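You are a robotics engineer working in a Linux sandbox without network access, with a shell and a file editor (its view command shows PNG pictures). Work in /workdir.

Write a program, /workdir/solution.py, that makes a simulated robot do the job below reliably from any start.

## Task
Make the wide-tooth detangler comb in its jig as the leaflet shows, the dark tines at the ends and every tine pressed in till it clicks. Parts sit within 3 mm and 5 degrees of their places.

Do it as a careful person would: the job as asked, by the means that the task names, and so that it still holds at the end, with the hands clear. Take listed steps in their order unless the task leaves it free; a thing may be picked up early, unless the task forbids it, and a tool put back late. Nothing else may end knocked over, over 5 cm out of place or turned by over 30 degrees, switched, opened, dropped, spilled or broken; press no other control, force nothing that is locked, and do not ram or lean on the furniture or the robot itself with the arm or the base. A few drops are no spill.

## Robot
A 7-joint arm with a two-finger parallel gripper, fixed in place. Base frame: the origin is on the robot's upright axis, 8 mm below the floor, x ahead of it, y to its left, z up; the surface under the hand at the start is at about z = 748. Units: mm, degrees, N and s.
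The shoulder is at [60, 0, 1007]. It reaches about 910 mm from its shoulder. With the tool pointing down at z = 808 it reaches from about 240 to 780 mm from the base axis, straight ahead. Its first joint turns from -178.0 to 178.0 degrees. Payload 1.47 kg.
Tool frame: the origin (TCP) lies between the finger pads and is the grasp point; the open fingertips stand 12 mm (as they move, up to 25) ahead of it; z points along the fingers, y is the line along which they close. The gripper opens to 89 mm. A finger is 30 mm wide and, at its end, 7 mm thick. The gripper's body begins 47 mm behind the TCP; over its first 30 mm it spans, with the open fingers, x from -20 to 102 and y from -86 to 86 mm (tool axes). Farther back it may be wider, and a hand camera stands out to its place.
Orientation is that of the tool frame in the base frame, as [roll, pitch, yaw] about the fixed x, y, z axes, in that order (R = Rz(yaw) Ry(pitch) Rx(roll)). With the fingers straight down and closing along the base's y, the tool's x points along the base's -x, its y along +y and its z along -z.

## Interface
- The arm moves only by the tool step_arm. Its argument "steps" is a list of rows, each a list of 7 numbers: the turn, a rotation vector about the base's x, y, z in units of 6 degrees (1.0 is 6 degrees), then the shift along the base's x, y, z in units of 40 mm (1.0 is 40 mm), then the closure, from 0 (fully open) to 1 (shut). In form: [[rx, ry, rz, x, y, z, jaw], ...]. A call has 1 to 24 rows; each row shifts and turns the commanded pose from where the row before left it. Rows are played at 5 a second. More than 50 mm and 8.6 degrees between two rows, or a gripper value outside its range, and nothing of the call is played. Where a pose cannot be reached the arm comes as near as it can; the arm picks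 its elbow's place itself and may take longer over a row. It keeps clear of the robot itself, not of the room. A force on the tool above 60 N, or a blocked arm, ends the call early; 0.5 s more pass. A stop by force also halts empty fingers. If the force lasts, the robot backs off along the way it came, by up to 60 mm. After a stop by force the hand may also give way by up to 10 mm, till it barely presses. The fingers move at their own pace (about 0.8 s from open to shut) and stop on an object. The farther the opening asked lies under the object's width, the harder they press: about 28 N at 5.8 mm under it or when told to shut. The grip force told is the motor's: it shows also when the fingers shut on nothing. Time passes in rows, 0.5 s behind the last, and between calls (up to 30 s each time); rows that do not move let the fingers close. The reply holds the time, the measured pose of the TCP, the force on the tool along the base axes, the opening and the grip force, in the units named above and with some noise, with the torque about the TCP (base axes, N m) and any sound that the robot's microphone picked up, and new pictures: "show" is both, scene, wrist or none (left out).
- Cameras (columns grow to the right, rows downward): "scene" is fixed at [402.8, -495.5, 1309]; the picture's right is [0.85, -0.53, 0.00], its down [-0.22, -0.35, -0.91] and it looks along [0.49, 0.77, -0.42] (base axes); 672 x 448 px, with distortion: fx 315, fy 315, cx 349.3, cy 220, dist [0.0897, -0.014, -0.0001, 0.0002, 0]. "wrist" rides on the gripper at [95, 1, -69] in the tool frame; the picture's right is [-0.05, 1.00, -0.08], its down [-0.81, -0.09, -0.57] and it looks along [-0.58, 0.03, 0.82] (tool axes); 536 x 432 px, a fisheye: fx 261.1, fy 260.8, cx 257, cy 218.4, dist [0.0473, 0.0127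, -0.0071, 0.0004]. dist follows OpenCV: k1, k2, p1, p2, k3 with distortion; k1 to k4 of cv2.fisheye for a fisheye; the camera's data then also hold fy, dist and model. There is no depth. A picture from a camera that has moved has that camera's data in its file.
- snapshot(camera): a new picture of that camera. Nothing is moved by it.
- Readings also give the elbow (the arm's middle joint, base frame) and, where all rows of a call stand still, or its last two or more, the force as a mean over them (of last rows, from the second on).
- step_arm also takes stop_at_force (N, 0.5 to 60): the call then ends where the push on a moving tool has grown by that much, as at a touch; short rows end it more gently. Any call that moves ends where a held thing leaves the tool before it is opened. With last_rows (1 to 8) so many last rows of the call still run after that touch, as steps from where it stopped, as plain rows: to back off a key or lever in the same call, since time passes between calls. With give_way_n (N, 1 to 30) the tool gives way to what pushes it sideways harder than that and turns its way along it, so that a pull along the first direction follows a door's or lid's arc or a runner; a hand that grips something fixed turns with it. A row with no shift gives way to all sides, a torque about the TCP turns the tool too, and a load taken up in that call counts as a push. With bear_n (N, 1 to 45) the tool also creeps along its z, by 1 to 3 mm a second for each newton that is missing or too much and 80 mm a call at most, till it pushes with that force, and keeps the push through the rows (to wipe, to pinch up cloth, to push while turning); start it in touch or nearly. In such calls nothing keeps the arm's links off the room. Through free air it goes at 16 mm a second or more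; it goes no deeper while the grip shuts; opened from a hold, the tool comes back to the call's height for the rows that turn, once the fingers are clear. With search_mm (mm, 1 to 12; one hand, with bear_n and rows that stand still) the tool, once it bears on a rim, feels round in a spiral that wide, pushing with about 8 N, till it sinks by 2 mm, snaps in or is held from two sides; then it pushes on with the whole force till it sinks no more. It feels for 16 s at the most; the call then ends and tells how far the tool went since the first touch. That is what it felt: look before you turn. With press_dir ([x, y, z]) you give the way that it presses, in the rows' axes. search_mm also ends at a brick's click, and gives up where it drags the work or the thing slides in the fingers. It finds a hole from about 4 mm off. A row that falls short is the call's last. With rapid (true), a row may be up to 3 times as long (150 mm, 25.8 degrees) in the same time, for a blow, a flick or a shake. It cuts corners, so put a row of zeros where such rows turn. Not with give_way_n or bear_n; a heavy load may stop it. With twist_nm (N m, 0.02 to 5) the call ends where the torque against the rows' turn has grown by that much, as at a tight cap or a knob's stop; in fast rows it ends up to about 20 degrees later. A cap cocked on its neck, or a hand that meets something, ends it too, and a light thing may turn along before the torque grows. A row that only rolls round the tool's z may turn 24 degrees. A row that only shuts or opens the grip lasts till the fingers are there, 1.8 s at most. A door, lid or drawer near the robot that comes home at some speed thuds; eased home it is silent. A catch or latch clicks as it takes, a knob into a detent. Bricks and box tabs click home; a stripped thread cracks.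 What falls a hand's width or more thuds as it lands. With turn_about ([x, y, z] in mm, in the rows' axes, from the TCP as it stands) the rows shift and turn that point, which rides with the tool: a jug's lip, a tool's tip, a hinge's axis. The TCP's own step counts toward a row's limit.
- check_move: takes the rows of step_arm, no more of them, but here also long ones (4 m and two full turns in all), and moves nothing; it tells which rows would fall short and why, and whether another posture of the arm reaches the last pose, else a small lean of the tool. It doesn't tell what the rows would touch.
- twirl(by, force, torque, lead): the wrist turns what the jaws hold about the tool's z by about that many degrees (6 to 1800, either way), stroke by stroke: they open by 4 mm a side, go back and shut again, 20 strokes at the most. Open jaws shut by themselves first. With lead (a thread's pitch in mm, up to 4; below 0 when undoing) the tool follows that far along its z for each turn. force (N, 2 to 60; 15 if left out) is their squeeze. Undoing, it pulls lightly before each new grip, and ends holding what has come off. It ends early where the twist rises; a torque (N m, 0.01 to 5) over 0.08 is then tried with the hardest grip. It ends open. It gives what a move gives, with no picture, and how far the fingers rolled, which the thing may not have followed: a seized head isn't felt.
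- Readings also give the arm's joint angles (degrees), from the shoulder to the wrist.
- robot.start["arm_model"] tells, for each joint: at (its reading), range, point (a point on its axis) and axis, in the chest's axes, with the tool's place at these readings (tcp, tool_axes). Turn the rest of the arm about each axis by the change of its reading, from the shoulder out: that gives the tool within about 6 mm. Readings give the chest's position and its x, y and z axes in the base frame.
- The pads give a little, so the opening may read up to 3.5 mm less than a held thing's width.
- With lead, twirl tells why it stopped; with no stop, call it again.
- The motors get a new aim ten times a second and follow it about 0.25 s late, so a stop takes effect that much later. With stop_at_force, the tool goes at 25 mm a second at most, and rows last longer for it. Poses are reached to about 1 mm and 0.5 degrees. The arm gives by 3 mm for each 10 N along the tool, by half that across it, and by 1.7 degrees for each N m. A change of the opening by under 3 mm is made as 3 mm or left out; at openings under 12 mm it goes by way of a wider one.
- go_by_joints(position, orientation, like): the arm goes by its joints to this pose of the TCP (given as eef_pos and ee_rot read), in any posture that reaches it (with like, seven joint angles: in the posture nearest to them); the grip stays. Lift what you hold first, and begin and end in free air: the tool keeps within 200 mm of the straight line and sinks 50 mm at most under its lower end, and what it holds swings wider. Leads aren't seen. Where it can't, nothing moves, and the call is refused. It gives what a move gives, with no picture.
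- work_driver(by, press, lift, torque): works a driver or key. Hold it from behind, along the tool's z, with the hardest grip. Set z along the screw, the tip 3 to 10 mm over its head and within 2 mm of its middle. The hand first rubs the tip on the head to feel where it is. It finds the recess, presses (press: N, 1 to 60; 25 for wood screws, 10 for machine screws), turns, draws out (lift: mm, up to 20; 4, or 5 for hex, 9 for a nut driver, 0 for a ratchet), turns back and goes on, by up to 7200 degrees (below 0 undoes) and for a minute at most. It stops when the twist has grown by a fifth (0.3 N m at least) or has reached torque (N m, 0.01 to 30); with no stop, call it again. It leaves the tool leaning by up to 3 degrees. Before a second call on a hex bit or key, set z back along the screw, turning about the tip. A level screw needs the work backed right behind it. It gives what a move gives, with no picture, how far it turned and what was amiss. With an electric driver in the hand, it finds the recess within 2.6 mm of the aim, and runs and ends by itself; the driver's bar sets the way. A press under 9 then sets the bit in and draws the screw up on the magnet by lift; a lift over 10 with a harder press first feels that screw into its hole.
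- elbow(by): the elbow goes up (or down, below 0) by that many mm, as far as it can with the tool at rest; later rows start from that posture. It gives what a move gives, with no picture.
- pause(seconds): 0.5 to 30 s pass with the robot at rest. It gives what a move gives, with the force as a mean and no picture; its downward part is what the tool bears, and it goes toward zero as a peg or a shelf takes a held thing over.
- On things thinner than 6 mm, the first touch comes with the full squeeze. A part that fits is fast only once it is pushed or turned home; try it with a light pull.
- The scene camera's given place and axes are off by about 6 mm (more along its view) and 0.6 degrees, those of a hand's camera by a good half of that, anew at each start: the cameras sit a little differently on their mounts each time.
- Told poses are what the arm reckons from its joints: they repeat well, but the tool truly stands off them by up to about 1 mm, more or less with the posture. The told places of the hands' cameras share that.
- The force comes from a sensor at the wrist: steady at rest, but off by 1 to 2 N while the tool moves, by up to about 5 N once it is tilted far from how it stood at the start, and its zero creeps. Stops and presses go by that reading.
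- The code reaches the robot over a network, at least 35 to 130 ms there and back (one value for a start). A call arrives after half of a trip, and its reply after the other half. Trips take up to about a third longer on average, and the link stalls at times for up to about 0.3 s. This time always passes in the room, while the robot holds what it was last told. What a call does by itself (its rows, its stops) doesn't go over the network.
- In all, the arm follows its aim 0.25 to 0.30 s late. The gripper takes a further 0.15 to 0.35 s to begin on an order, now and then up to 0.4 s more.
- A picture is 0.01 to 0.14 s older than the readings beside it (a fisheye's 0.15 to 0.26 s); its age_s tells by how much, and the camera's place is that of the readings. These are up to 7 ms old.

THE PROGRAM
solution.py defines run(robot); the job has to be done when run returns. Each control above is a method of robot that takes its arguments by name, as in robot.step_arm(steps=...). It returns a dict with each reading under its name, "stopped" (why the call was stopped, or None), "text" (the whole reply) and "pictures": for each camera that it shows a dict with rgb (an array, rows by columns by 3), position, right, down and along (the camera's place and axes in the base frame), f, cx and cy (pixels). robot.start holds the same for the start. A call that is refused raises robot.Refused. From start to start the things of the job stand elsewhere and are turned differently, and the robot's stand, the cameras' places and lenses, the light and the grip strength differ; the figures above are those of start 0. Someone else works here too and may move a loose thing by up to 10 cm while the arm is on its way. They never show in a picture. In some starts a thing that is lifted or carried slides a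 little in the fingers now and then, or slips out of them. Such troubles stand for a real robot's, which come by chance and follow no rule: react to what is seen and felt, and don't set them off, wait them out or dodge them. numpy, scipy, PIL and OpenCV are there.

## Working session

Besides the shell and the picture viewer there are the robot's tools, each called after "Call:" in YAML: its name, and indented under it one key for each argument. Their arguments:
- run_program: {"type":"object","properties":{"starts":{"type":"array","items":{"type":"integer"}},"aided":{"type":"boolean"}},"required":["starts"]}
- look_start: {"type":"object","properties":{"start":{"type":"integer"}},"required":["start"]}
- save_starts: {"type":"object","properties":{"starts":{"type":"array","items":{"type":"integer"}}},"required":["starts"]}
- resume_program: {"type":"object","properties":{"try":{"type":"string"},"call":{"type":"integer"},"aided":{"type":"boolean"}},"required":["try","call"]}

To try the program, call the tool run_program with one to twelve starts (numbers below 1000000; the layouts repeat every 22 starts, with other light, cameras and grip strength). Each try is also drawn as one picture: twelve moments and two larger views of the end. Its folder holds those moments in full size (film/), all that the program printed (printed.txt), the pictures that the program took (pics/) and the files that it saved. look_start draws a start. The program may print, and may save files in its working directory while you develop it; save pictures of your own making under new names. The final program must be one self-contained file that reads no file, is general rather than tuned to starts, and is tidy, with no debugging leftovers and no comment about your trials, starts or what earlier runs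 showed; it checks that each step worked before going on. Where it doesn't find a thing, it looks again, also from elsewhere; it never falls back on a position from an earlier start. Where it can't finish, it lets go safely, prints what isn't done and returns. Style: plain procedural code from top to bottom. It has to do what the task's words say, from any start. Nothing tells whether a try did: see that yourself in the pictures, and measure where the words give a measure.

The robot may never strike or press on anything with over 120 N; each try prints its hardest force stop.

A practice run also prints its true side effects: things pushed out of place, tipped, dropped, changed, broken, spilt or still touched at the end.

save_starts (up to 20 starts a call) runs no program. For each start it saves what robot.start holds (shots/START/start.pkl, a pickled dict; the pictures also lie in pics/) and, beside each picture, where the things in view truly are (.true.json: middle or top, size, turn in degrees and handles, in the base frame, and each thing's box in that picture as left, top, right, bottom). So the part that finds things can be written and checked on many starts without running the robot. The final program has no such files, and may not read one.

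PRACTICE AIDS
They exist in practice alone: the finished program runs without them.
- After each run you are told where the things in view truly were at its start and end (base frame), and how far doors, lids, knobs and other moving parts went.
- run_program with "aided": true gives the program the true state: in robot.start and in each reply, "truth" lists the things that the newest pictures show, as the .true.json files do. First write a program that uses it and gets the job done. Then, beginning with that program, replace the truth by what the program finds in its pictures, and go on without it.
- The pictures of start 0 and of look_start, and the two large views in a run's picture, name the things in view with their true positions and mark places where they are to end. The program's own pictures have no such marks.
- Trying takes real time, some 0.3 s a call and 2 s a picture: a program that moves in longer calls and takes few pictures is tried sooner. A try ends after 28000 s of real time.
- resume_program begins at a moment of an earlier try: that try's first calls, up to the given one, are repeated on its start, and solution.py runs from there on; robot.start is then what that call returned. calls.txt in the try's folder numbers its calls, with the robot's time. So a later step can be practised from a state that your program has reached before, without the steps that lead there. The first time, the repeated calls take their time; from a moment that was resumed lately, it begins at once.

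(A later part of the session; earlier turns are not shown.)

View /tmp/b.png

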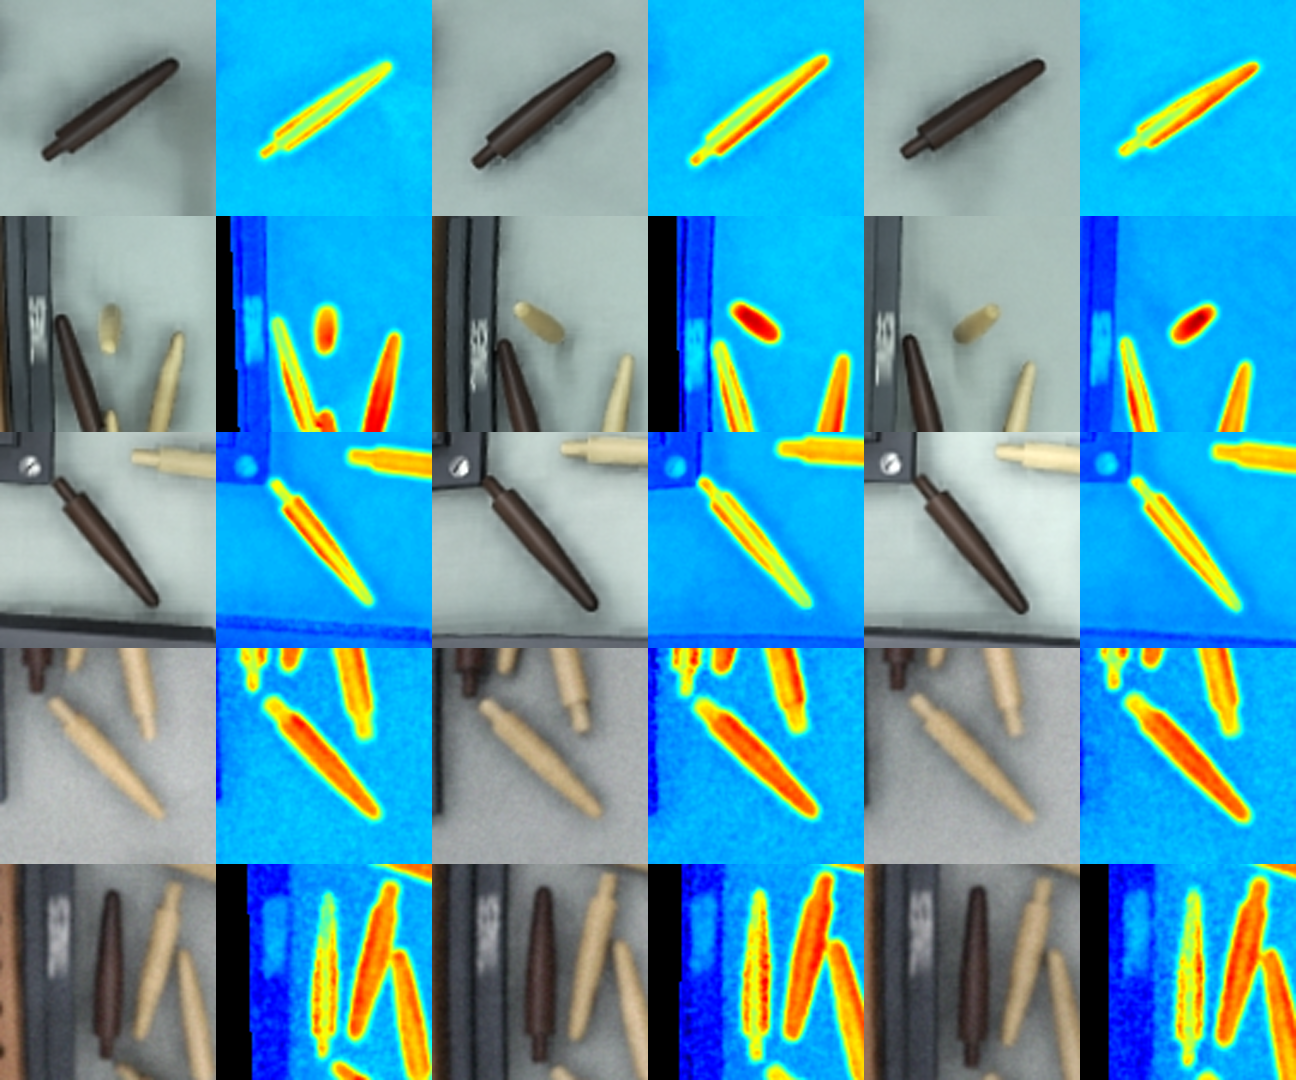

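```bash
cd /workdir && ls src dev && wc -l src/*.py && cat src/00_head.py src/05_dev.py src/10_camera.py
```

```text
dev:
base.py
build.sh
cam.py
exp.py
keep_011.py
mont.py
sol.py
t1.py
t2.py
t_fit.py
t_guess.py
t_loose.py
t_parts.py
v1.py
v2.py
v3.py
v4.py
v5.py
v6.py
view.py
x_drop.py

src:
00_head.py
05_dev.py
10_camera.py
20_find.py
22_marks.py
24_parts.py
26_held.py
27_loose.py
40_motion.py
50_plan.py
60_survey.py
70_spine.py
80_tines.py
90_run.py
   55 src/00_head.py
   17 src/05_dev.py
  115 src/10_camera.py
   41 src/20_find.py
  112 src/22_marks.py
  106 src/24_parts.py
   26 src/26_held.py
   86 src/27_loose.py
  151 src/40_motion.py
   68 src/50_plan.py
   52 src/60_survey.py
  121 src/70_spine.py
  114 src/80_tines.py
   13 src/90_run.py
 1077 total
"""Assembles the wide-tooth detangler comb: the spine into its jig, then eight tines from tip to handle."""
from types import SimpleNamespace

import cv2
import numpy as np
from scipy.optimize import least_squares, minimize
from scipy.spatial.transform import Rotation

UP = np.array([0.0, 0.0, 1.0])

# The robot (mm, degrees).
SHOULDER = np.array([60.0, 0.0, 1007.0])
WRIST_BACK, WRIST_SIDE = 247.0, 76.0    # the wrist's centre from the TCP: along the tool, and across it
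ARM_SPAN = 638.0                        # shoulder to wrist, a little short of full stretch
FINGERTIP = 24.6                        # ahead of the TCP when the jaws are nearly shut
FULL_GAP = 89.0
CAMERA = np.array([90.0, 0.0, -66.0])   # roughly, in the tool frame
VIEW_RAY = np.array([-0.375, 0.0, 0.927])
VIEW_LIMIT = 56.0
ZOOM = 3                                # outlines are drawn this much finer than pixels
TABLE_GUESS = 742.0
LOOKOUT_HEIGHT = 1090.0                 # over the leaflets and all that stands about

# The fixture and the parts at size 1; the true size is measured. "Along" points from the middle
# of the jig to its TINES end, "front" to the side with the lettering; heights are over the table.
JIG_SCREW = np.array([117.7, 17.27, 6.6])
RACK_ALONG, RACK_SCREW, RACK_SCREW_HEIGHT = 200.0, 82.2, 14.55
SCREW_RADIUS = 3.3
JIG_FLOOR = 6.7
RACK_TOP = 14.35
RACK_SLOTS = (-60.0, -20.0, 20.0, 60.0)
HOLES = 88.0 - 14.34 * np.arange(8)     # along the spine from its middle, in the leaflet's order
HOLE_KINDS = ["dark"] + ["light"] * 6 + ["dark"]
HOLE_RADIUS = 3.4
SPINE_LENGTH, SPINE_WIDTH, SPINE_HEIGHT = 201.0, 15.2, 20.1
TINE_LENGTH = {"light": 57.4, "dark": 61.3}
TINE_WIDTH = {"light": 8.7, "dark": 10.3}
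PEG_LENGTH, PEG_RADIUS = 8.6, 2.3
LEAFLET_WIDTH, LEAFLET_LEAN = 404.0, 35.0

# Blocks on the jig's middle line: middle along it, half length, half width, top.
JIG_BLOCKS = np.array([[0, 124, 24, JIG_FLOOR], [41.5, 55.5, 15, 11.2], [-72, 21, 13, 11.2],
                       [106.5, 4.5, 13, 15.2], [-106.5, 4.5, 13, 15.2]])
SPINE_BLOCKS = np.array([[38, 62.5, 7.6, 26.8], [-62, 38.5, 5, 28.5]])

# A tine is held near the fingers' far edge, so that they pass the tine before it.
TINE_GRIP = np.array([-8.5, 0.0, FINGERTIP])
TINE_FREE = 18.0                        # how much of it stands out below the fingertips
SPINE_GRIP = 8.0                        # along the spine from its middle, near its centre of mass


class Trouble(Exception):
    """The job can't go on."""


import pickle  # dev
np.set_printoptions(precision=2, suppress=True, linewidth=220, legacy="1.25")  # dev
DEV = SimpleNamespace(log=None, pics=0, calls=-1)  # dev
def note(*a):  # dev
    DEV.log = DEV.log or open("log.txt", "w")  # dev
    print("[%d]" % DEV.calls, *[round(float(x), 2) if isinstance(x, (float, np.floating)) else x for x in a], file=DEV.log, flush=True)  # dev
def dev_reply(job, r):  # dev
    DEV.calls += 1  # dev
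    odd = [l for l in r["text"].split("\n") if not l.startswith(("time", "eef_pos", "ee_rot", "force", "torque", "finger_", "joint", "elbow", "chest", "mean force", "heard: snap")) and "as much as was asked" not in l]  # dev
    if odd: note("ODD", r["time"], odd, r["joint angles"], r["finger_gap"])  # dev
def dev_pic(job):  # dev
    p = picture_of(job.reply, "wrist", job.mount); p["truth"] = job.reply.get("truth")  # dev
    pickle.dump((p, {k: v for k, v in vars(job).items() if k not in ("robot", "reply")}), open("p%03d.pkl" % DEV.calls, "wb"))  # dev
def dev_true(job, point, name="tine"):  # dev
    T = [t for t in job.reply.get("truth") or [] if name in t["name"]]  # dev
    t = min(T, key=lambda t: np.linalg.norm(t["centre"] - point), default=None)  # dev
    return t and ("true", (t["centre"] - point) @ turn(UP * heading_of(job.tool)), t["tilt"], t["yaw"])  # dev
# ---------------------------------------------------------------- geometry and cameras

def unit(angle):
    """Level unit vector at an angle in degrees."""
    return np.array([np.cos(np.radians(angle)), np.sin(np.radians(angle)), 0.0])


def angle_of(vector):
    return np.degrees(np.arctan2(vector[1], vector[0]))


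def axis_of(pose):
    """Unit vector along a part given as (x, y, z, angle, slope)."""
    return unit(pose[3]) * np.cos(np.radians(pose[4])) + UP * np.sin(np.radians(pose[4]))


def wrap(angle):
    return (angle + 180.0) % 360.0 - 180.0


def turn(rotvec):
    return Rotation.from_rotvec(rotvec, degrees=True).as_matrix()


def rotvec_of(matrix):
    return Rotation.from_matrix(matrix).as_rotvec(degrees=True)


def camera_pose(pic, mount):
    """Place and axes of a picture's camera; mount is the hand camera's mounting error."""
    axes = np.array([pic["right"], pic["down"], pic["along"]]).T
    if not pic["on_hand"]:
        return np.array(pic["position"]), axes
    return pic["position"] + axes @ mount[:3], axes @ turn(mount[3:])


def to_pixels(pic, local):
    """Pixels of points given in the camera's axes, and their angles off its axis."""
    k = pic["dist"]
    across = np.hypot(local[..., 0], local[..., 1]) + 1e-9
    angle = np.arctan2(across, local[..., 2])
    if pic["model"] == "fisheye":
        t = np.minimum(angle, 1.6)
        radius = t * (1 + k[0] * t**2 + k[1] * t**4 + k[2] * t**6 + k[3] * t**8)
    else:
        t = np.tan(np.minimum(angle, 1.1))
        radius = t * (1 + k[0] * t**2 + k[1] * t**4 + k[4] * t**6)
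    column = pic["cx"] + pic["f"] * radius * local[..., 0] / across
    row = pic["cy"] + pic["fy"] * radius * local[..., 1] / across
    return np.stack([column, row], -1), np.degrees(angle)


def project(pic, mount, points):
    origin, axes = camera_pose(pic, mount)
    return to_pixels(pic, (points - origin) @ axes)[0]


def box_points(x_range, y_range, z_range, spacing=6.0):
    ticks = [np.linspace(a, b, int(abs(b - a) / spacing) + 2) for a, b in (x_range, y_range, z_range)]
    return np.stack(np.meshgrid(*ticks), -1).reshape(-1, 3)


def clear_pixels(pic, mount):
    """Mask of the pixels that show the room rather than the gripper or the lens's rim."""
    mask = np.ones(pic["rgb"].shape[:2], np.uint8)
    if pic["on_hand"]:
        half = pic["gap"] / 2
        tip = np.interp(pic["gap"], [0, 30, 60, 89], [24.5, 24.8, 21.5, 12])
        parts = [box_points((-30, 38), (-54, 54), (-80, -53))]
        for side in (-1, 1):
            pad = box_points((-15, 15), (half, half + 8), (tip - 36, tip))
            knuckle = box_points((-17, 17), (half + 1, half + 19), (tip - 52, tip - 28))
            link = box_points((-17, 17), (14, half + 44), (-70, tip - 66))
            parts += [part * [1, side, 1] for part in (np.vstack([pad, knuckle]), np.vstack([knuckle, link]))]
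        for part in parts:
            outline = project(pic, mount, pic["tcp"] + part @ pic["tool"].T)
            cv2.fillConvexPoly(mask, cv2.convexHull(outline.round().astype(np.int32)), 0)
    return mask


def sample(pic, mount, points):
    """Colours at a 2-D array of points, and which of those points the picture shows."""
    origin, axes = camera_pose(pic, mount)
    pixels, angle = to_pixels(pic, (points - origin) @ axes)
    pixels = pixels.astype(np.float32)
    colours = cv2.remap(pic["rgb"].astype(np.float32), pixels, None, cv2.INTER_CUBIC)
    shown = cv2.remap(pic["clear"], pixels, None, cv2.INTER_NEAREST) > 0
    return np.clip(colours, 0, 255), shown & (angle < VIEW_LIMIT)


def tints(pic, mount, points):
    """Like sample, but as logarithms of the colours' ratios to that of the table."""
    colours, shown = sample(pic, mount, points)
    return np.log((colours / pic["ground"] + 0.04) / 1.04), shown


def level_grid(centre, half, step, angle=0.0):
    """Square grid of points on a level plane; its columns run along the angle."""
    ticks = np.arange(-round(half / step), round(half / step) + 1) * step
    return centre + ticks[None, :, None] * unit(angle) + ticks[:, None, None] * unit(angle + 90)


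def picture_of(reply, camera, mount):
    pic = dict(reply["pictures"][camera], on_hand=camera == "wrist", gap=reply["finger_gap"])
    pic["tcp"], pic["tool"] = pose_of(reply)
    pic["clear"] = clear_pixels(pic, mount)
    rows, columns = pic["clear"].shape
    pic["ground"] = np.median(pic["rgb"][rows // 10:rows // 2, columns // 5:-columns // 5], axis=(0, 1))
    return pic


def pose_of(reply):
    return np.array(reply["eef_pos"], float), Rotation.from_euler("xyz", reply["ee_rot"], degrees=True).as_matrix()
```

```bash
cd /workdir && cat src/20_find.py src/22_marks.py src/24_parts.py
```

```text
# ---------------------------------------------------------------- finding things in pictures

def bar_kernel(length, width, margin, angle, step, offset=0.0):
    """Weights that compare a bar with its border; offset shifts the bar across its length."""
    grid = level_grid(np.zeros(3), np.hypot(length / 2 + margin, abs(offset) + width / 2 + margin), step)
    outside = np.maximum(abs(grid @ unit(angle)) - length / 2, abs(grid @ unit(angle + 90) - offset) - width / 2)
    inner, border = outside <= 0, (outside > margin / 3) & (outside <= margin)
    return (inner / inner.sum() - border / border.sum()).astype(np.float32)


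def best_places(scores, grid, angles, count, apart):
    """The best few (score, point, angle) of one score map per angle, some way apart."""
    best, which = np.max(scores, 0), np.argmax(scores, 0)
    places = []
    for _ in range(count):
        cell = np.unravel_index(best.argmax(), best.shape)
        places.append((best[cell], grid[cell], angles[which[cell]]))
        best[np.linalg.norm(grid - grid[cell], axis=-1) < apart] = -1
    return places


def guess_fixture(pic, mount):
    """Likely places (middle, angle) of the dark jig with a rack across each end."""
    step = 5.0
    grid = level_grid(np.array([SHOULDER[0], 0.0, TABLE_GUESS + 8]), 1000, step)
    colours, shown = sample(pic, mount, grid)
    light = np.log(colours.max(-1) * shown + 8)
    around = cv2.morphologyEx(light, cv2.MORPH_CLOSE, cv2.getStructuringElement(cv2.MORPH_ELLIPSE, (19, 19)))
    dark = cv2.GaussianBlur(np.clip((around - light - 0.15) / 0.35, 0, 1) * shown, (0, 0), 1.0)
    angles = np.arange(0.0, 180.0, 3.0)
    scores = []
    for angle in angles:
        jig = cv2.filter2D(dark, -1, bar_kernel(250, 45, 30, angle, step))
        rack = cv2.dilate(cv2.filter2D(dark, -1, bar_kernel(180, 30, 30, angle + 90, step)), np.ones((5, 5)))
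        shift = np.round(unit(angle)[1::-1] * RACK_ALONG / step).astype(int)
        parts = np.clip([jig, np.roll(rack, shift, (0, 1)), np.roll(rack, -shift, (0, 1))], 0.02, 1)
        scores.append(np.cbrt(parts.prod(0)))
    places = best_places(scores, grid - 8 * UP, angles, 2, 100)
    return [(middle, angle) for score, middle, angle in places if score > 0.5]


def disc_scores(pic, mount, grid, radius, bright):
    """How well a bright disc (a screw) or a dark one (a hole) fits at each point of a level grid."""
    step = np.linalg.norm(grid[0, 1] - grid[0, 0])
    colours, shown = sample(pic, mount, grid)
    if bright:
        slot = cv2.getStructuringElement(cv2.MORPH_ELLIPSE, (2 * round(1 / step) + 1,) * 2)
        image = cv2.morphologyEx(100 * np.log(colours.mean(-1) + 15), cv2.MORPH_CLOSE, slot)
    else:
        image = -colours[..., 0]
    image = image.astype(float)
    distance = np.linalg.norm(level_grid(np.zeros(3), radius + 2, step), axis=-1)
    window = (distance <= radius + 2) / np.sum(distance <= radius + 2)
    shape = np.clip(radius - distance, -0.6, 0.6)
    shape -= np.sum(shape * window)
    shape /= np.sqrt(np.sum(shape**2 * window))
    spread = cv2.filter2D(image**2, -1, window) - cv2.filter2D(image, -1, window)**2
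    scores = cv2.filter2D(image, -1, shape * window) / np.sqrt(np.maximum(spread, 0) + 40)
    return scores * (cv2.filter2D(shown.astype(float), -1, window) > 0.99)


def measure_disc(pic, mount, point, radius, bright, within):
    """Middle of the disc that lies within so many mm of the point, on its level; None if there is none."""
    ray = point - pic["position"]
    if -ray[2] < 0.5 * np.linalg.norm(ray):
        return None
    grid = level_grid(point, within + radius + 2.5, 0.25)
    scores = disc_scores(pic, mount, grid, radius, bright)
    distance = np.linalg.norm(grid - point, axis=-1)
    scores[distance > within + 0.5] = 0
    cell = np.unravel_index(scores.argmax(), scores.shape)
    if scores[cell] < 0.62 or distance[cell] > within:
        return None
    weights = np.maximum(scores - scores[cell] + 0.08, 0) * (np.linalg.norm(grid - grid[cell], axis=-1) < 2)
    return np.tensordot(weights, grid) / weights.sum()


def all_discs(pic, mount, centre, half, radius, bright):
    """Middles of everything like such a disc on the level of the centre."""
    grid = level_grid(centre, half, 0.8)
    scores = disc_scores(pic, mount, grid, radius, bright)
    return grid[(scores > 0.5) & (scores == cv2.dilate(scores, np.ones((7, 7))))]


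def on_level(pic, mount, points, height):
    """The points moved along their lines of sight to another height."""
    origin = camera_pose(pic, mount)[0]
    return origin + (points - origin) * ((height - origin[2]) / (points[..., 2] - origin[2]))[..., None]


def at(fixture, along, front, height):
    """A point given along the jig, toward its front and over the table."""
    x, y, table, angle, _ = fixture
    return np.array([x, y, table + height]) + along * unit(angle) + front * unit(angle + 90)


def screw_places(fixture):
    size = fixture[4]
    signs = [(a, b) for a in (-1, 1) for b in (-1, 1)]
    jig = [at(fixture, *(JIG_SCREW * [a, b, 1] * size)) for a, b in signs]
    racks = [at(fixture, a * RACK_ALONG, b * RACK_SCREW * size, RACK_SCREW_HEIGHT * size) for a, b in signs]
    return np.array(jig + racks)


def match_screws(pic, mount, middle, angle):
    """The fixture (x, y, table, angle, size) whose screws the picture shows near a guess; None if none."""
    spots = all_discs(pic, mount, middle + 10 * UP, 280, SCREW_RADIUS, True)
    expected = screw_places([*middle, angle, 1.04])
    best, best_score = None, 4.3
    for table in np.arange(-36, 37, 3.0) + middle[2]:
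        low, high = (on_level(pic, mount, spots, table + 1.04 * h) for h in (JIG_SCREW[2], RACK_SCREW_HEIGHT))
        near = [low[np.linalg.norm((low - screw)[:, :2], axis=1) < 55] for screw in expected[:4]]
        for side, starts, ends in ((-1, near[0], near[2]), (1, near[1], near[3])):
            for start, end in ((a, b) for a in starts for b in ends):
                size, direction = np.linalg.norm(end - start) / (2 * JIG_SCREW[0]), angle_of(end - start)
                if not 0.88 < size < 1.22 or abs(wrap(direction - angle)) > 7:
                    continue
                centre = (start + end) / 2 - side * JIG_SCREW[1] * size * unit(direction + 90)
                fixture = np.array([centre[0], centre[1], table, direction, size])
                gaps = [np.linalg.norm(((low if k < 4 else high) - screw)[:, :2], axis=1).min()
                        for k, screw in enumerate(screw_places(fixture))]
                score = np.exp(-np.square(gaps) / 18).sum()
                if score > best_score:
                    best, best_score = fixture, score
    return best


def fit_fixture(pics, mount, fixture):
    """Refines the fixture and the camera's mounting error together from the screws in all pictures.

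    Also returns how far, in pixels, each screw seen lies from the result.
    """
    first = np.concatenate([np.zeros(6), fixture])
    leeway = np.array([3, 3, 3, 0.5, 0.5, 0.5, 30, 30, 10, 10, 0.2])
    values = np.concatenate([mount, fixture])
    for within in (5.0, 2.0):
        sights = []
        for pic in pics:
            for k, screw in enumerate(screw_places(values[6:])):
                spot = measure_disc(pic, values[:6], screw, SCREW_RADIUS * values[10], True, within)
                if spot is not None:
                    sights.append((pic, k, project(pic, values[:6], spot)))

        def misfit(trial):
            screws = screw_places(trial[6:])
            errors = [project(pic, trial[:6], screws[k]) - pixel for pic, k, pixel in sights]
            return np.concatenate([0.3 * (trial - first) / leeway, *errors])

        result = least_squares(misfit, values, loss="soft_l1", f_scale=0.5, x_scale=leeway)
        values = result.x
    return values[:6], values[6:], np.linalg.norm(result.fun[11:].reshape(-1, 2), axis=1)


def facing_lettering(pics, mount, fixture):
    """The fixture, turned if need be so that HANDLE and TINES lie on its front side."""
    lettering = [(along, front) for along in (*range(-85, -48, 3), *range(28, 53, 3)) for front in (18.5, 20, 21.5)]
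    brightness = []
    for sign in (1, -1):
        points = np.array([[at(fixture, *np.array([sign * a, sign * b, JIG_FLOOR]) * fixture[4]) for a, b in lettering]])
        views = [tints(pic, mount, points) for pic in pics]
        brightness.append(np.concatenate([tint[shown] for tint, shown in views]).mean())
    return fixture + [0, 0, 0, 0 if brightness[0] > brightness[1] else 180, 0]


def tine_kind(pics, mount, size, foot, axis=UP):
    """Which tine has its foot at this point: "light", "dark" or None."""
    points = (foot + axis * size * np.arange(18.0, 48.0, 3.0)[:, None])[None]
    views = [tints(pic, mount, points) for pic in pics]
    seen = np.concatenate([tint[shown] for tint, shown in views])
    if len(seen) < 5 or np.median(seen[:, 0] - seen[:, 2]) < 0.1:
        return None
    return "light" if np.median(seen[:, 1]) > -0.95 else "dark"


def standing_things(pics, mount, fixture):
    """Top points of whatever coloured stands about on the table, such as the bottles."""
    grid = level_grid(at(fixture, 0, 60, 38), 480, 5.0)
    coloured, seen = 0, 0
    for pic in pics:
        tint, shown = tints(pic, mount, grid)
        coloured = coloured + (shown & (np.ptp(tint, axis=-1) > 0.3))
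        seen = seen + shown
    return grid[(seen >= 2) & (coloured > 0.8 * seen)] + 25 * UP


def leaflet_edge(pics, mount, fixture):
    """Middle and angle of the edge on which the cream-coloured leaflet stands behind the jig."""
    step = 2.0
    grid = level_grid(at(fixture, 0, -130, 0), 460, step, fixture[3])
    views = [tints(pic, mount, grid) for pic in pics]
    seen = sum(shown.astype(float) for _, shown in views)
    cream = sum(np.clip(tint[..., 0] - tint[..., 2], -0.03, 0.12) * shown for tint, shown in views) / (seen + 0.5)
    plausible = (abs((grid - fixture[:3]) @ unit(fixture[3] + 90) + 135) < 60) & (seen > 0)
    near = level_grid(np.zeros(3), LEAFLET_WIDTH / 2, step)
    angles, scores = np.arange(-20.0, 20.1, 0.5), []
    for angle in angles:
        front = near @ unit(angle + 90)
        kernel = -front * np.exp(-front**2 / 32) * (abs(near @ unit(angle)) < LEAFLET_WIDTH / 2)
        scores.append(cv2.filter2D(cream, -1, kernel / abs(kernel).sum()) * plausible)
    note("leaflet score", np.max(scores) * 100)  # dev
    return best_places(scores, grid, angles + fixture[3], 1, 0)[0][1:]


def wood_map(pic, mount, points):
    tint, shown = tints(pic, mount, points)
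    return (np.clip((tint[..., 0] - tint[..., 1] - 0.1) / 0.1, 0, 1) * shown).astype(np.float32)


def guess_spines(pic, mount, fixture):
    """Places (middle, angle) of wooden bars as long as the spine."""
    step, size = 3.0, fixture[4]
    grid = level_grid(at(fixture, 0, 80, 14 * size), 570, step)
    wood = cv2.GaussianBlur(wood_map(pic, mount, grid), (0, 0), 0.7)
    angles = np.arange(0.0, 180.0, 4.0)
    scores = [cv2.filter2D(wood, -1, bar_kernel(SPINE_LENGTH * size, 16, 27, angle, step)) for angle in angles]
    return [(middle, angle) for score, middle, angle in best_places(scores, grid, angles, 2, 120) if score > 0.35]


def hole_places(spine, size):
    """The holes of a spine, given as x, y, z of the middle of its top and the angle and slope toward its tip."""
    return spine[:3] + HOLES[:, None] * size * axis_of(spine)


def match_holes(pic, mount, size, middle, angle):
    """The spine whose eight holes the picture shows near a guess of its top; None if they don't all show."""
    spots = all_discs(pic, mount, middle, 150, HOLE_RADIUS * size, False)
    spots = spots[abs((spots - middle) @ unit(angle + 90)) < 25]
    best, best_error = None, 1.6
    for first in spots:
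        for last in spots:
            ratio = np.linalg.norm(first - last) / ((HOLES[0] - HOLES[-1]) * size)
            if not 0.88 < ratio < 1.3:
                continue
            error = np.linalg.norm(np.linspace(first, last, 8)[:, None] - spots, axis=-1).min(1).max()
            handle = last + (last - first) * np.linspace(0.25, 0.6, 10)[None, :, None]
            if error < best_error and wood_map(pic, mount, handle).mean() > 0.6:
                origin = camera_pose(pic, mount)[0]
                direction = angle_of(first - last)
                centre = origin + (first - origin) / ratio - HOLES[0] * size * unit(direction)
                best, best_error = np.array([*centre, direction, 0.0]), error
    return best


def fit_spine(pics, mount, size, spine, leeway, holes=range(8), within=2.5):
    """Refines a spine from its open holes, each value within about its leeway; also how many holes were seen."""
    sights = []
    for pic in pics:
        for k in holes:
            spot = measure_disc(pic, mount, hole_places(spine, size)[k], HOLE_RADIUS * size, False, within)
            if spot is not None:
                sights.append((pic, k, project(pic, mount, spot)))

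    def misfit(change):
        places = hole_places(spine + change * leeway, size)
        return np.concatenate([0.2 * change, *[project(pic, mount, places[k]) - pixel for pic, k, pixel in sights]])

    return spine + least_squares(misfit, np.zeros(5), loss="soft_l1", f_scale=0.5).x * leeway, len(sights)
```

```bash
cd /workdir && cat src/26_held.py src/27_loose.py src/40_motion.py src/50_plan.py
```

```text
def measure_foot(pic, mount, size, foot, axis):
    """Where the held tine's foot shows against the table: mm beside and below the expected place, or None.

    The foot and the tine's upward axis are given in the tool frame.
    """
    step, side = 0.15, np.array([0.0, 1.0, 0.0])
    below, beside = np.arange(-22, 22, step), np.arange(-33, 34) * step
    points = foot - below[:, None, None] * axis + beside[None, :, None] * side
    colours, _ = sample(pic, mount, pic["tcp"] + points @ pic["tool"].T)
    blue = colours[..., 2] / pic["ground"][2]
    middle = blue[:, abs(beside) < 1.3].mean(1)
    reach = round(1.5 / step)
    rise_at = np.convolve(middle, np.r_[np.ones(reach), 0, -np.ones(reach)] / reach, "same")
    rise_at[:4 * reach] = rise_at[-2 * reach:] = 0
    end = rise_at.argmax()
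    note("foot edge", rise_at[end])  # dev
    if rise_at[end] < 0.06:
        return None
    across = blue[end - 3 * reach:end - reach].mean(0)
    centres = np.arange(-1.5, 1.5, 0.05)
    rim = np.linspace(0.1, 1.1, 6)
    contrast = sum(np.interp(centres[:, None] + sign * (PEG_RADIUS * size + rim), beside, across)
                   - np.interp(centres[:, None] + sign * (PEG_RADIUS * size - rim), beside, across) for sign in (-1, 1))
    return centres[contrast.sum(1).argmax()], below[end]


def tine_outline(pic, mount, size, tine):
    """The outlines of a tine's peg and body, in pixels."""
    length, radius = TINE_LENGTH[tine.kind], TINE_WIDTH[tine.kind] / 2
    heights = np.array([0, PEG_LENGTH, PEG_LENGTH, 0.6 * length, length - 1.5, length]) * size
    radii = np.array([PEG_RADIUS, PEG_RADIUS, radius, radius, 2.1, 0.8]) * size
    first = np.cross(tine.axis, [0.6, 0.1, -0.8])
    first /= np.linalg.norm(first)
    angles = np.linspace(0, 2 * np.pi, 16, endpoint=False)[:, None]
    ring = np.cos(angles) * first + np.sin(angles) * np.cross(tine.axis, first)
    pixels = project(pic, mount, tine.foot + heights[:, None, None] * tine.axis + radii[:, None, None] * ring)
    return pixels[:2].reshape(-1, 2), pixels[2:].reshape(-1, 2)


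def stray_warmth(job, pic):
    """How wood-coloured each pixel is, and a mask of the pixels that no known part of the comb covers."""
    tint = np.log(cv2.GaussianBlur(pic["rgb"].astype(np.float32), (0, 0), 0.6) / pic["ground"] + 0.04)
    outlines = [part for tine in job.racked + job.fitted for part in tine_outline(pic, job.mount, job.size, tine)]
    for along, half_along, half_front, top in SPINE_BLOCKS * job.size:
        corners = box_points((along - half_along, along + half_along), (-half_front, half_front), (JIG_FLOOR, top))
        outlines.append(project(pic, job.mount, job.fixture[:3] + corners @ turn(-UP * job.fixture[3])))
    free = pic["clear"].copy()
    for outline in outlines:
        cv2.fillConvexPoly(free, cv2.convexHull(outline.round().astype(np.int32)), 0)
    return (tint[..., 0] - tint[..., 2]).astype(np.float32), cv2.erode(free, np.ones((5, 5)))


def warm_patches(job, pic, warmth, free):
    """Tine-sized patches of wood colour on the table: (point, warmth) of each."""
    step = 1.5
    grid = level_grid(at(job.fixture, 0, 0, 5), 420, step, job.fixture[3])
    level, shown = sample(dict(pic, rgb=warmth, clear=free), job.mount, grid)
    warm = cv2.GaussianBlur(level * shown, (0, 0), 1.0) > 0.15
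    count, labels, stats, _ = cv2.connectedComponentsWithStats(warm.astype(np.uint8))
    patches = [labels == k for k in range(1, count) if 50 < stats[k, cv2.CC_STAT_AREA] * step**2 < 2500]
    return [(grid[patch].mean(0), np.percentile(level[patch], 70)) for patch in patches]


def tine_at(pose, size, kind):
    """The tine with its middle at pose[:3] and the angle and slope of its axis in pose[3:]."""
    axis = axis_of(pose)
    return SimpleNamespace(foot=pose[:3] - axis * TINE_LENGTH[kind] * size / 2, axis=axis, kind=kind)


def overlap(views, mount, size, tine, grown=0):
    """Sum of the pictures' weights within a tine's outline, and the outline's area, both in square mm."""
    total = np.zeros(2)
    for pic, weights in views:
        parts = [((part + 0.5) * ZOOM - 0.5).round().astype(np.int32) for part in tine_outline(pic, mount, size, tine)]
        corner = np.maximum(np.vstack(parts).min(0) - grown, 0)
        right, bottom = np.maximum(np.vstack(parts).max(0) + grown + 1, 0)
        window = weights[corner[1]:bottom, corner[0]:right]
        if window.size:
            inside = np.zeros(window.shape, np.uint8)
            for part in parts:
                cv2.fillConvexPoly(inside, cv2.convexHull(part - corner), 1)
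            inside = cv2.dilate(inside, np.ones((2 * grown + 1,) * 2))
            cell = (np.linalg.norm(tine.foot + 30 * tine.axis - pic["position"]) / pic["f"] / ZOOM)**2
            total += np.array([cv2.mean(window, inside)[0], 1]) * cv2.countNonZero(inside) * cell
    return total


def fit_tine(job, pics, maps, point, level, kind):
    """The tine, lying, leaning or standing, that a patch at the point in the first picture is; None if it isn't one."""
    views = [(pic, cv2.resize(np.clip(2 * warmth / level - 1, -1, 1) * free, None, fx=ZOOM, fy=ZOOM))
             for pic, (warmth, free) in zip(pics, maps)]

    def misfit(pose):
        return -overlap(views, job.mount, job.size, tine_at(pose, job.size, kind))[0]

    def refined(pose, scale):
        simplex = pose + scale * np.vstack([np.zeros(5), np.diag([1, 1, 1, 2, 3])])
        return minimize(misfit, pose, method="Nelder-Mead",
                        options=dict(initial_simplex=simplex, xatol=0.15, fatol=1, maxfev=250)).x

    slopes = ((0, 5), (0, 17), (-25, 15), (25, 15), (60, 27), (85, 30))
    poses = [refined(min((np.array([*on_level(pics[0], job.mount, point, job.fixture[2] + height), angle, slope])
                          for angle in range(0, 360, 12)), key=misfit), 5) for slope, height in slopes]
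    pose = min(poses, key=misfit)
    ways = [refined(refined(way, 2), 0.7) for way in (pose, pose * [1, 1, 1, 1, -1] + [0, 0, 0, 180, 0])]
    tine = tine_at(min(ways, key=misfit), job.size, kind)
    inner, outer = (overlap(views, job.mount, job.size, tine, grown) for grown in (0, 4 * ZOOM))
    contrast = inner[0] / (inner[1] + 1) - (outer[0] - inner[0]) / (outer[1] - inner[1] + 1)
    note("fit tine", kind, (min(ways, key=misfit)[:3] - job.fixture[:3]) @ turn(UP * job.fixture[3]), min(ways, key=misfit)[3:] - [job.fixture[3], 0], "contrast", contrast, "ways", np.round(sorted(map(misfit, ways))), "level", level)  # dev
    return tine if contrast > 0.9 and tine_kind(pics, job.mount, job.size, tine.foot, tine.axis) == kind else None


# ---------------------------------------------------------------- moving the arm

def tool_axes(heading, tilt=0.0, lean=0.0):
    """Tool pointing down with its camera looking toward the heading.

    Tilt swings the fingertips forward (the camera sinks), lean swings them to the left.
    """
    return turn(UP * heading) @ turn([lean, 0, 0]) @ turn([0, -tilt, 0]) @ np.diag([-1.0, 1.0, -1.0])


def heading_of(tool):
    return angle_of(tool[:, 1]) - 90.0


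def azimuth_of(point):
    return angle_of(point - SHOULDER)


def stretch(tcp, tool):
    """Distance from the shoulder to the wrist that a pose asks for."""
    offset = (SHOULDER - tcp) @ tool
    return np.hypot(offset[2] + WRIST_BACK, np.hypot(offset[0], offset[1]) - WRIST_SIDE)


def within_reach(tcp, tool, span=ARM_SPAN):
    """The point, drawn toward the robot on its level as far as the arm needs."""
    for _ in range(200):
        if stretch(tcp, tool) <= span:
            break
        tcp = tcp - 2.0 * unit(azimuth_of(tcp))
    return tcp


def play(job, rows, **options):
    """Plays rows of (turn in degrees, shift in mm) at the present jaw setting."""
    steps = [[*map(float, np.asarray(spin) / 6), *map(float, np.asarray(shift) / 40), job.jaw] for spin, shift in rows]
    for first in range(0, len(steps), 24):
        take_reading(job, job.robot.step_arm(steps=steps[first:first + 24], **options))
        if job.reply["stopped"] or "stopped in row" in job.reply["text"] or "out of reach" in job.reply["text"]:
            return False
    return True


def take_reading(job, reply):
    job.reply = reply
    job.tcp, job.tool = pose_of(reply)
    job.force = np.array(reply.get("mean force", reply["force"]))
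    job.sounds += str(reply.get("heard", ""))
    dev_reply(job, reply)  # dev


def rest(job, rows=2, **options):
    play(job, [(np.zeros(3), np.zeros(3))] * rows, **options)


def set_gap(job, gap):
    job.jaw = float(np.clip(1 - gap / FULL_GAP, 0, 1))
    rest(job)


def path_rows(job, tcp, tool, pace):
    """Rows to a pose: a straight line kept within reach, the wrist rolling the way that it has room for."""
    heading = heading_of(job.tool)
    roll = job.reply["joint angles"][6] + wrap(azimuth_of(tcp) - azimuth_of(job.tcp))
    swing = wrap(heading_of(tool) - heading)
    if abs(swing) > 15:
        swing = roll - wrap(roll - swing)
    upright = turn(-UP * heading) @ job.tool
    tipping = rotvec_of(turn(-UP * (heading + swing)) @ tool @ upright.T)
    count = int(max(np.linalg.norm(tcp - job.tcp) / pace, np.hypot(np.linalg.norm(tipping), swing) / 7.5)) + 1
    inmost = min(330.0, *(np.linalg.norm((end - SHOULDER)[:2]) for end in (job.tcp, tcp)))
    span = max(ARM_SPAN, stretch(job.tcp, job.tool), stretch(tcp, tool)) + 1
    poses = [(job.tcp, job.tool)]
    for share in np.arange(1, count + 1) / count:
        axes = turn(UP * (heading + swing * share)) @ turn(tipping * share) @ upright
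        point = job.tcp + (tcp - job.tcp) * share
        point = point + unit(azimuth_of(point)) * max(0.0, inmost - np.linalg.norm((point - SHOULDER)[:2]))
        poses.append((within_reach(point, axes, span), axes))
    return [(rotvec_of(b[1] @ a[1].T), b[0] - a[0]) for a, b in zip(poses, poses[1:])]


def move(job, tcp, tool=None, pace=35.0, **options):
    """Moves to a pose at pace mm a row; False if the move ended early."""
    return play(job, path_rows(job, tcp, job.tool if tool is None else tool, pace), **options)


def lower_onto(job, point, target, tool):
    """Brings a point that rides with the tool down to a target, correcting on the way for the play in the joints."""
    move(job, target + 10 * UP - tool @ point, tool, pace=15)
    errors = []  # dev
    for height in (6.0, 3.5, 1.5, 0.0):
        error = target + height * UP - job.tcp - job.tool @ point
        errors.append(error[:2])  # dev
        play(job, [(0.5 * rotvec_of(tool @ job.tool.T), error * [0.6, 0.6, 1.0])])
    note("lower", *errors, target - job.tcp - job.tool @ point)  # dev


def travel_height(job):
    """Height of the TCP at which a held tine passes over the comb."""
    return job.fixture[2] + 80 * job.size + 66


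def rise(job, height=None):
    height = travel_height(job) if height is None else height
    if job.tcp[2] < height - 5:
        move(job, within_reach(np.array([*job.tcp[:2], height]), job.tool), pace=20)


def travel(job, tcp, tool, height=None):
    """Goes up to a safe height, across and down to a pose."""
    height = travel_height(job) if height is None else height
    rise(job, height)
    over = within_reach(np.array([*tcp[:2], max(height, tcp[2])]), tool)
    if not move(job, over, tool) and not move(job, over, tool):
        rise(job, LOOKOUT_HEIGHT)
        straighten_posture(job)
        if not move(job, over, tool):
            raise Trouble("the arm can't get to " + str(np.round(over)))
    if np.linalg.norm(over - tcp) > 3:
        move(job, tcp, tool, pace=20)


def look(job):
    rest(job, show="wrist")
    dev_pic(job)  # dev
    return picture_of(job.reply, "wrist", job.mount)


def view_pose(target, heading, tilt, distance):
    """A pose from which the hand camera has the target in the free part of its picture."""
    tool = tool_axes(heading, tilt)
    return within_reach(target - tool @ (CAMERA + distance * VIEW_RAY), tool, ARM_SPAN - 8), tool


def look_at(job, target, heading, tilt, distance):
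    travel(job, *view_pose(target, heading, tilt, distance))
    return look(job)


def straighten_posture(job):
    """Brings the elbow over the line from the shoulder to the hand, where the joints have most room."""
    azimuth = azimuth_of(job.tcp)
    tool = tool_axes(azimuth + 90)
    position, orientation = within_reach(job.tcp, tool), Rotation.from_matrix(tool).as_euler("xyz", degrees=True)
    try:
        take_reading(job, job.robot.go_by_joints(position=position.tolist(), orientation=orientation.tolist(),
                                                 like=[float(azimuth), 0, 0, 100, 0, 80, 90]))
    except job.robot.Refused as refusal:
        print("keeping the arm's posture:", refusal)


# ---------------------------------------------------------------- choosing grips

def room_for_hand(job, tcp, tool, gap, spared):
    """Least distance in mm of the hand from the table and from standing things, except one at the spared point."""
    half = gap / 2
    hand = np.vstack([box_points((-15, 15), (-half - 7, half + 7), (0, FINGERTIP)),
                      box_points((-17, 17), (-half - 19, half + 19), (-25, -3), 10),
                      box_points((-17, 17), (-half - 44, half + 44), (-47, -35), 12),
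                      box_points((-38, 38), (-54, 54), (-90, -47), 20),
                      box_points((40, 110), (-24, 24), (-60, -47), 12),
                      box_points((-75, -38), (-30, 30), (-130, -75), 20)]) @ tool.T + tcp
    tops = np.vstack([job.standing, *[tine.foot + UP * TINE_LENGTH[tine.kind] * job.size
                                      for tine in job.racked + job.fitted]])
    tops = tops[(np.linalg.norm((tops - spared)[:, :2], axis=1) > 8) & (np.linalg.norm(tops - tcp, axis=1) < 220)]
    offsets = hand[:, None] - tops
    offsets[..., 2] = np.maximum(offsets[..., 2], 0)
    return np.linalg.norm(offsets, axis=-1).min(initial=50) - 5


def awkwardness(job, tcp, tool):
    """Cost of a pose for the wrist's roll and for coming near the leaflet behind the jig."""
    roll = abs(wrap(heading_of(tool) - azimuth_of(tcp) - 180))
    camera = tcp + tool @ [112, 0, -47] - at(job.fixture, 0, 0, 0)
    behind = -camera @ unit(job.fixture[3] + 90) - 0.35 * camera[2]
    return 2.0 * max(0.0, roll - 155) + max(0.0, behind - 95)


def tine_grip(job, tine):
    """The most upright grip (cost, TCP, heading, tilt) of a racked tine that the arm reaches with room to lift."""
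    grips = []
    for heading in job.fixture[3] + np.arange(-180.0, 180.0, 10.0):
        for tilt in np.arange(0.0, 34.0, 2.0):
            tool = tool_axes(heading, tilt)
            tcp = tine.foot + UP * (TINE_FREE + 0.1 * tilt) - tool @ TINE_GRIP
            if stretch(tcp + 40 * UP, tool) <= ARM_SPAN:
                crowding = 4 * max(0.0, 8 - room_for_hand(job, tcp, tool, 22, tine.foot))
                cost = tilt + 0.12 * abs(heading - job.fixture[3]) + crowding + awkwardness(job, tcp, tool)
                grips.append((cost, tcp, heading, tilt))
                break
    if not grips:
        raise Trouble("a tine is out of reach")
    return min(grips, key=lambda grip: grip[0])


def spine_pose(job, spine, about, tilt, lean=0.0):
    """The pose that grips a spine; about is 0 with the camera over the handle, 180 with it over the holes."""
    tool = tool_axes(spine[3] + about, tilt, lean)
    depth = SPINE_HEIGHT * job.size - 8.5 - 0.25 * abs(tilt) - 0.2 * abs(lean)
    return spine[:3] + SPINE_GRIP * axis_of(spine) - depth * UP - FINGERTIP * tool[:, 2], tool


def spine_grip(job, spine):
    """The handiest grip (about, tilt, lean) that serves both where the spine lies and in the jig."""
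    grips = []
    for about in (0, 180):
        for tilt in np.arange(-20.0, 21.0, 4.0):
            for lean in np.arange(-16.0, 17.0, 4.0):
                poses = spine_pose(job, spine, about, tilt, lean), spine_pose(job, job.seat, about, tilt)
                if all(stretch(tcp + 40 * UP, tool) <= ARM_SPAN for tcp, tool in poses):
                    crowding = sum(4 * max(0.0, 8 - room_for_hand(job, *pose, 32, spine[:3])) for pose in poses)
                    cost = abs(tilt) + 2 * abs(lean) + crowding + sum(awkwardness(job, *pose) for pose in poses)
                    grips.append((cost + about / 60, about, tilt, lean))
    if not grips:
        raise Trouble("the spine is out of reach")
    note("spine grip", min(grips))  # dev
    return min(grips)[1:]
```

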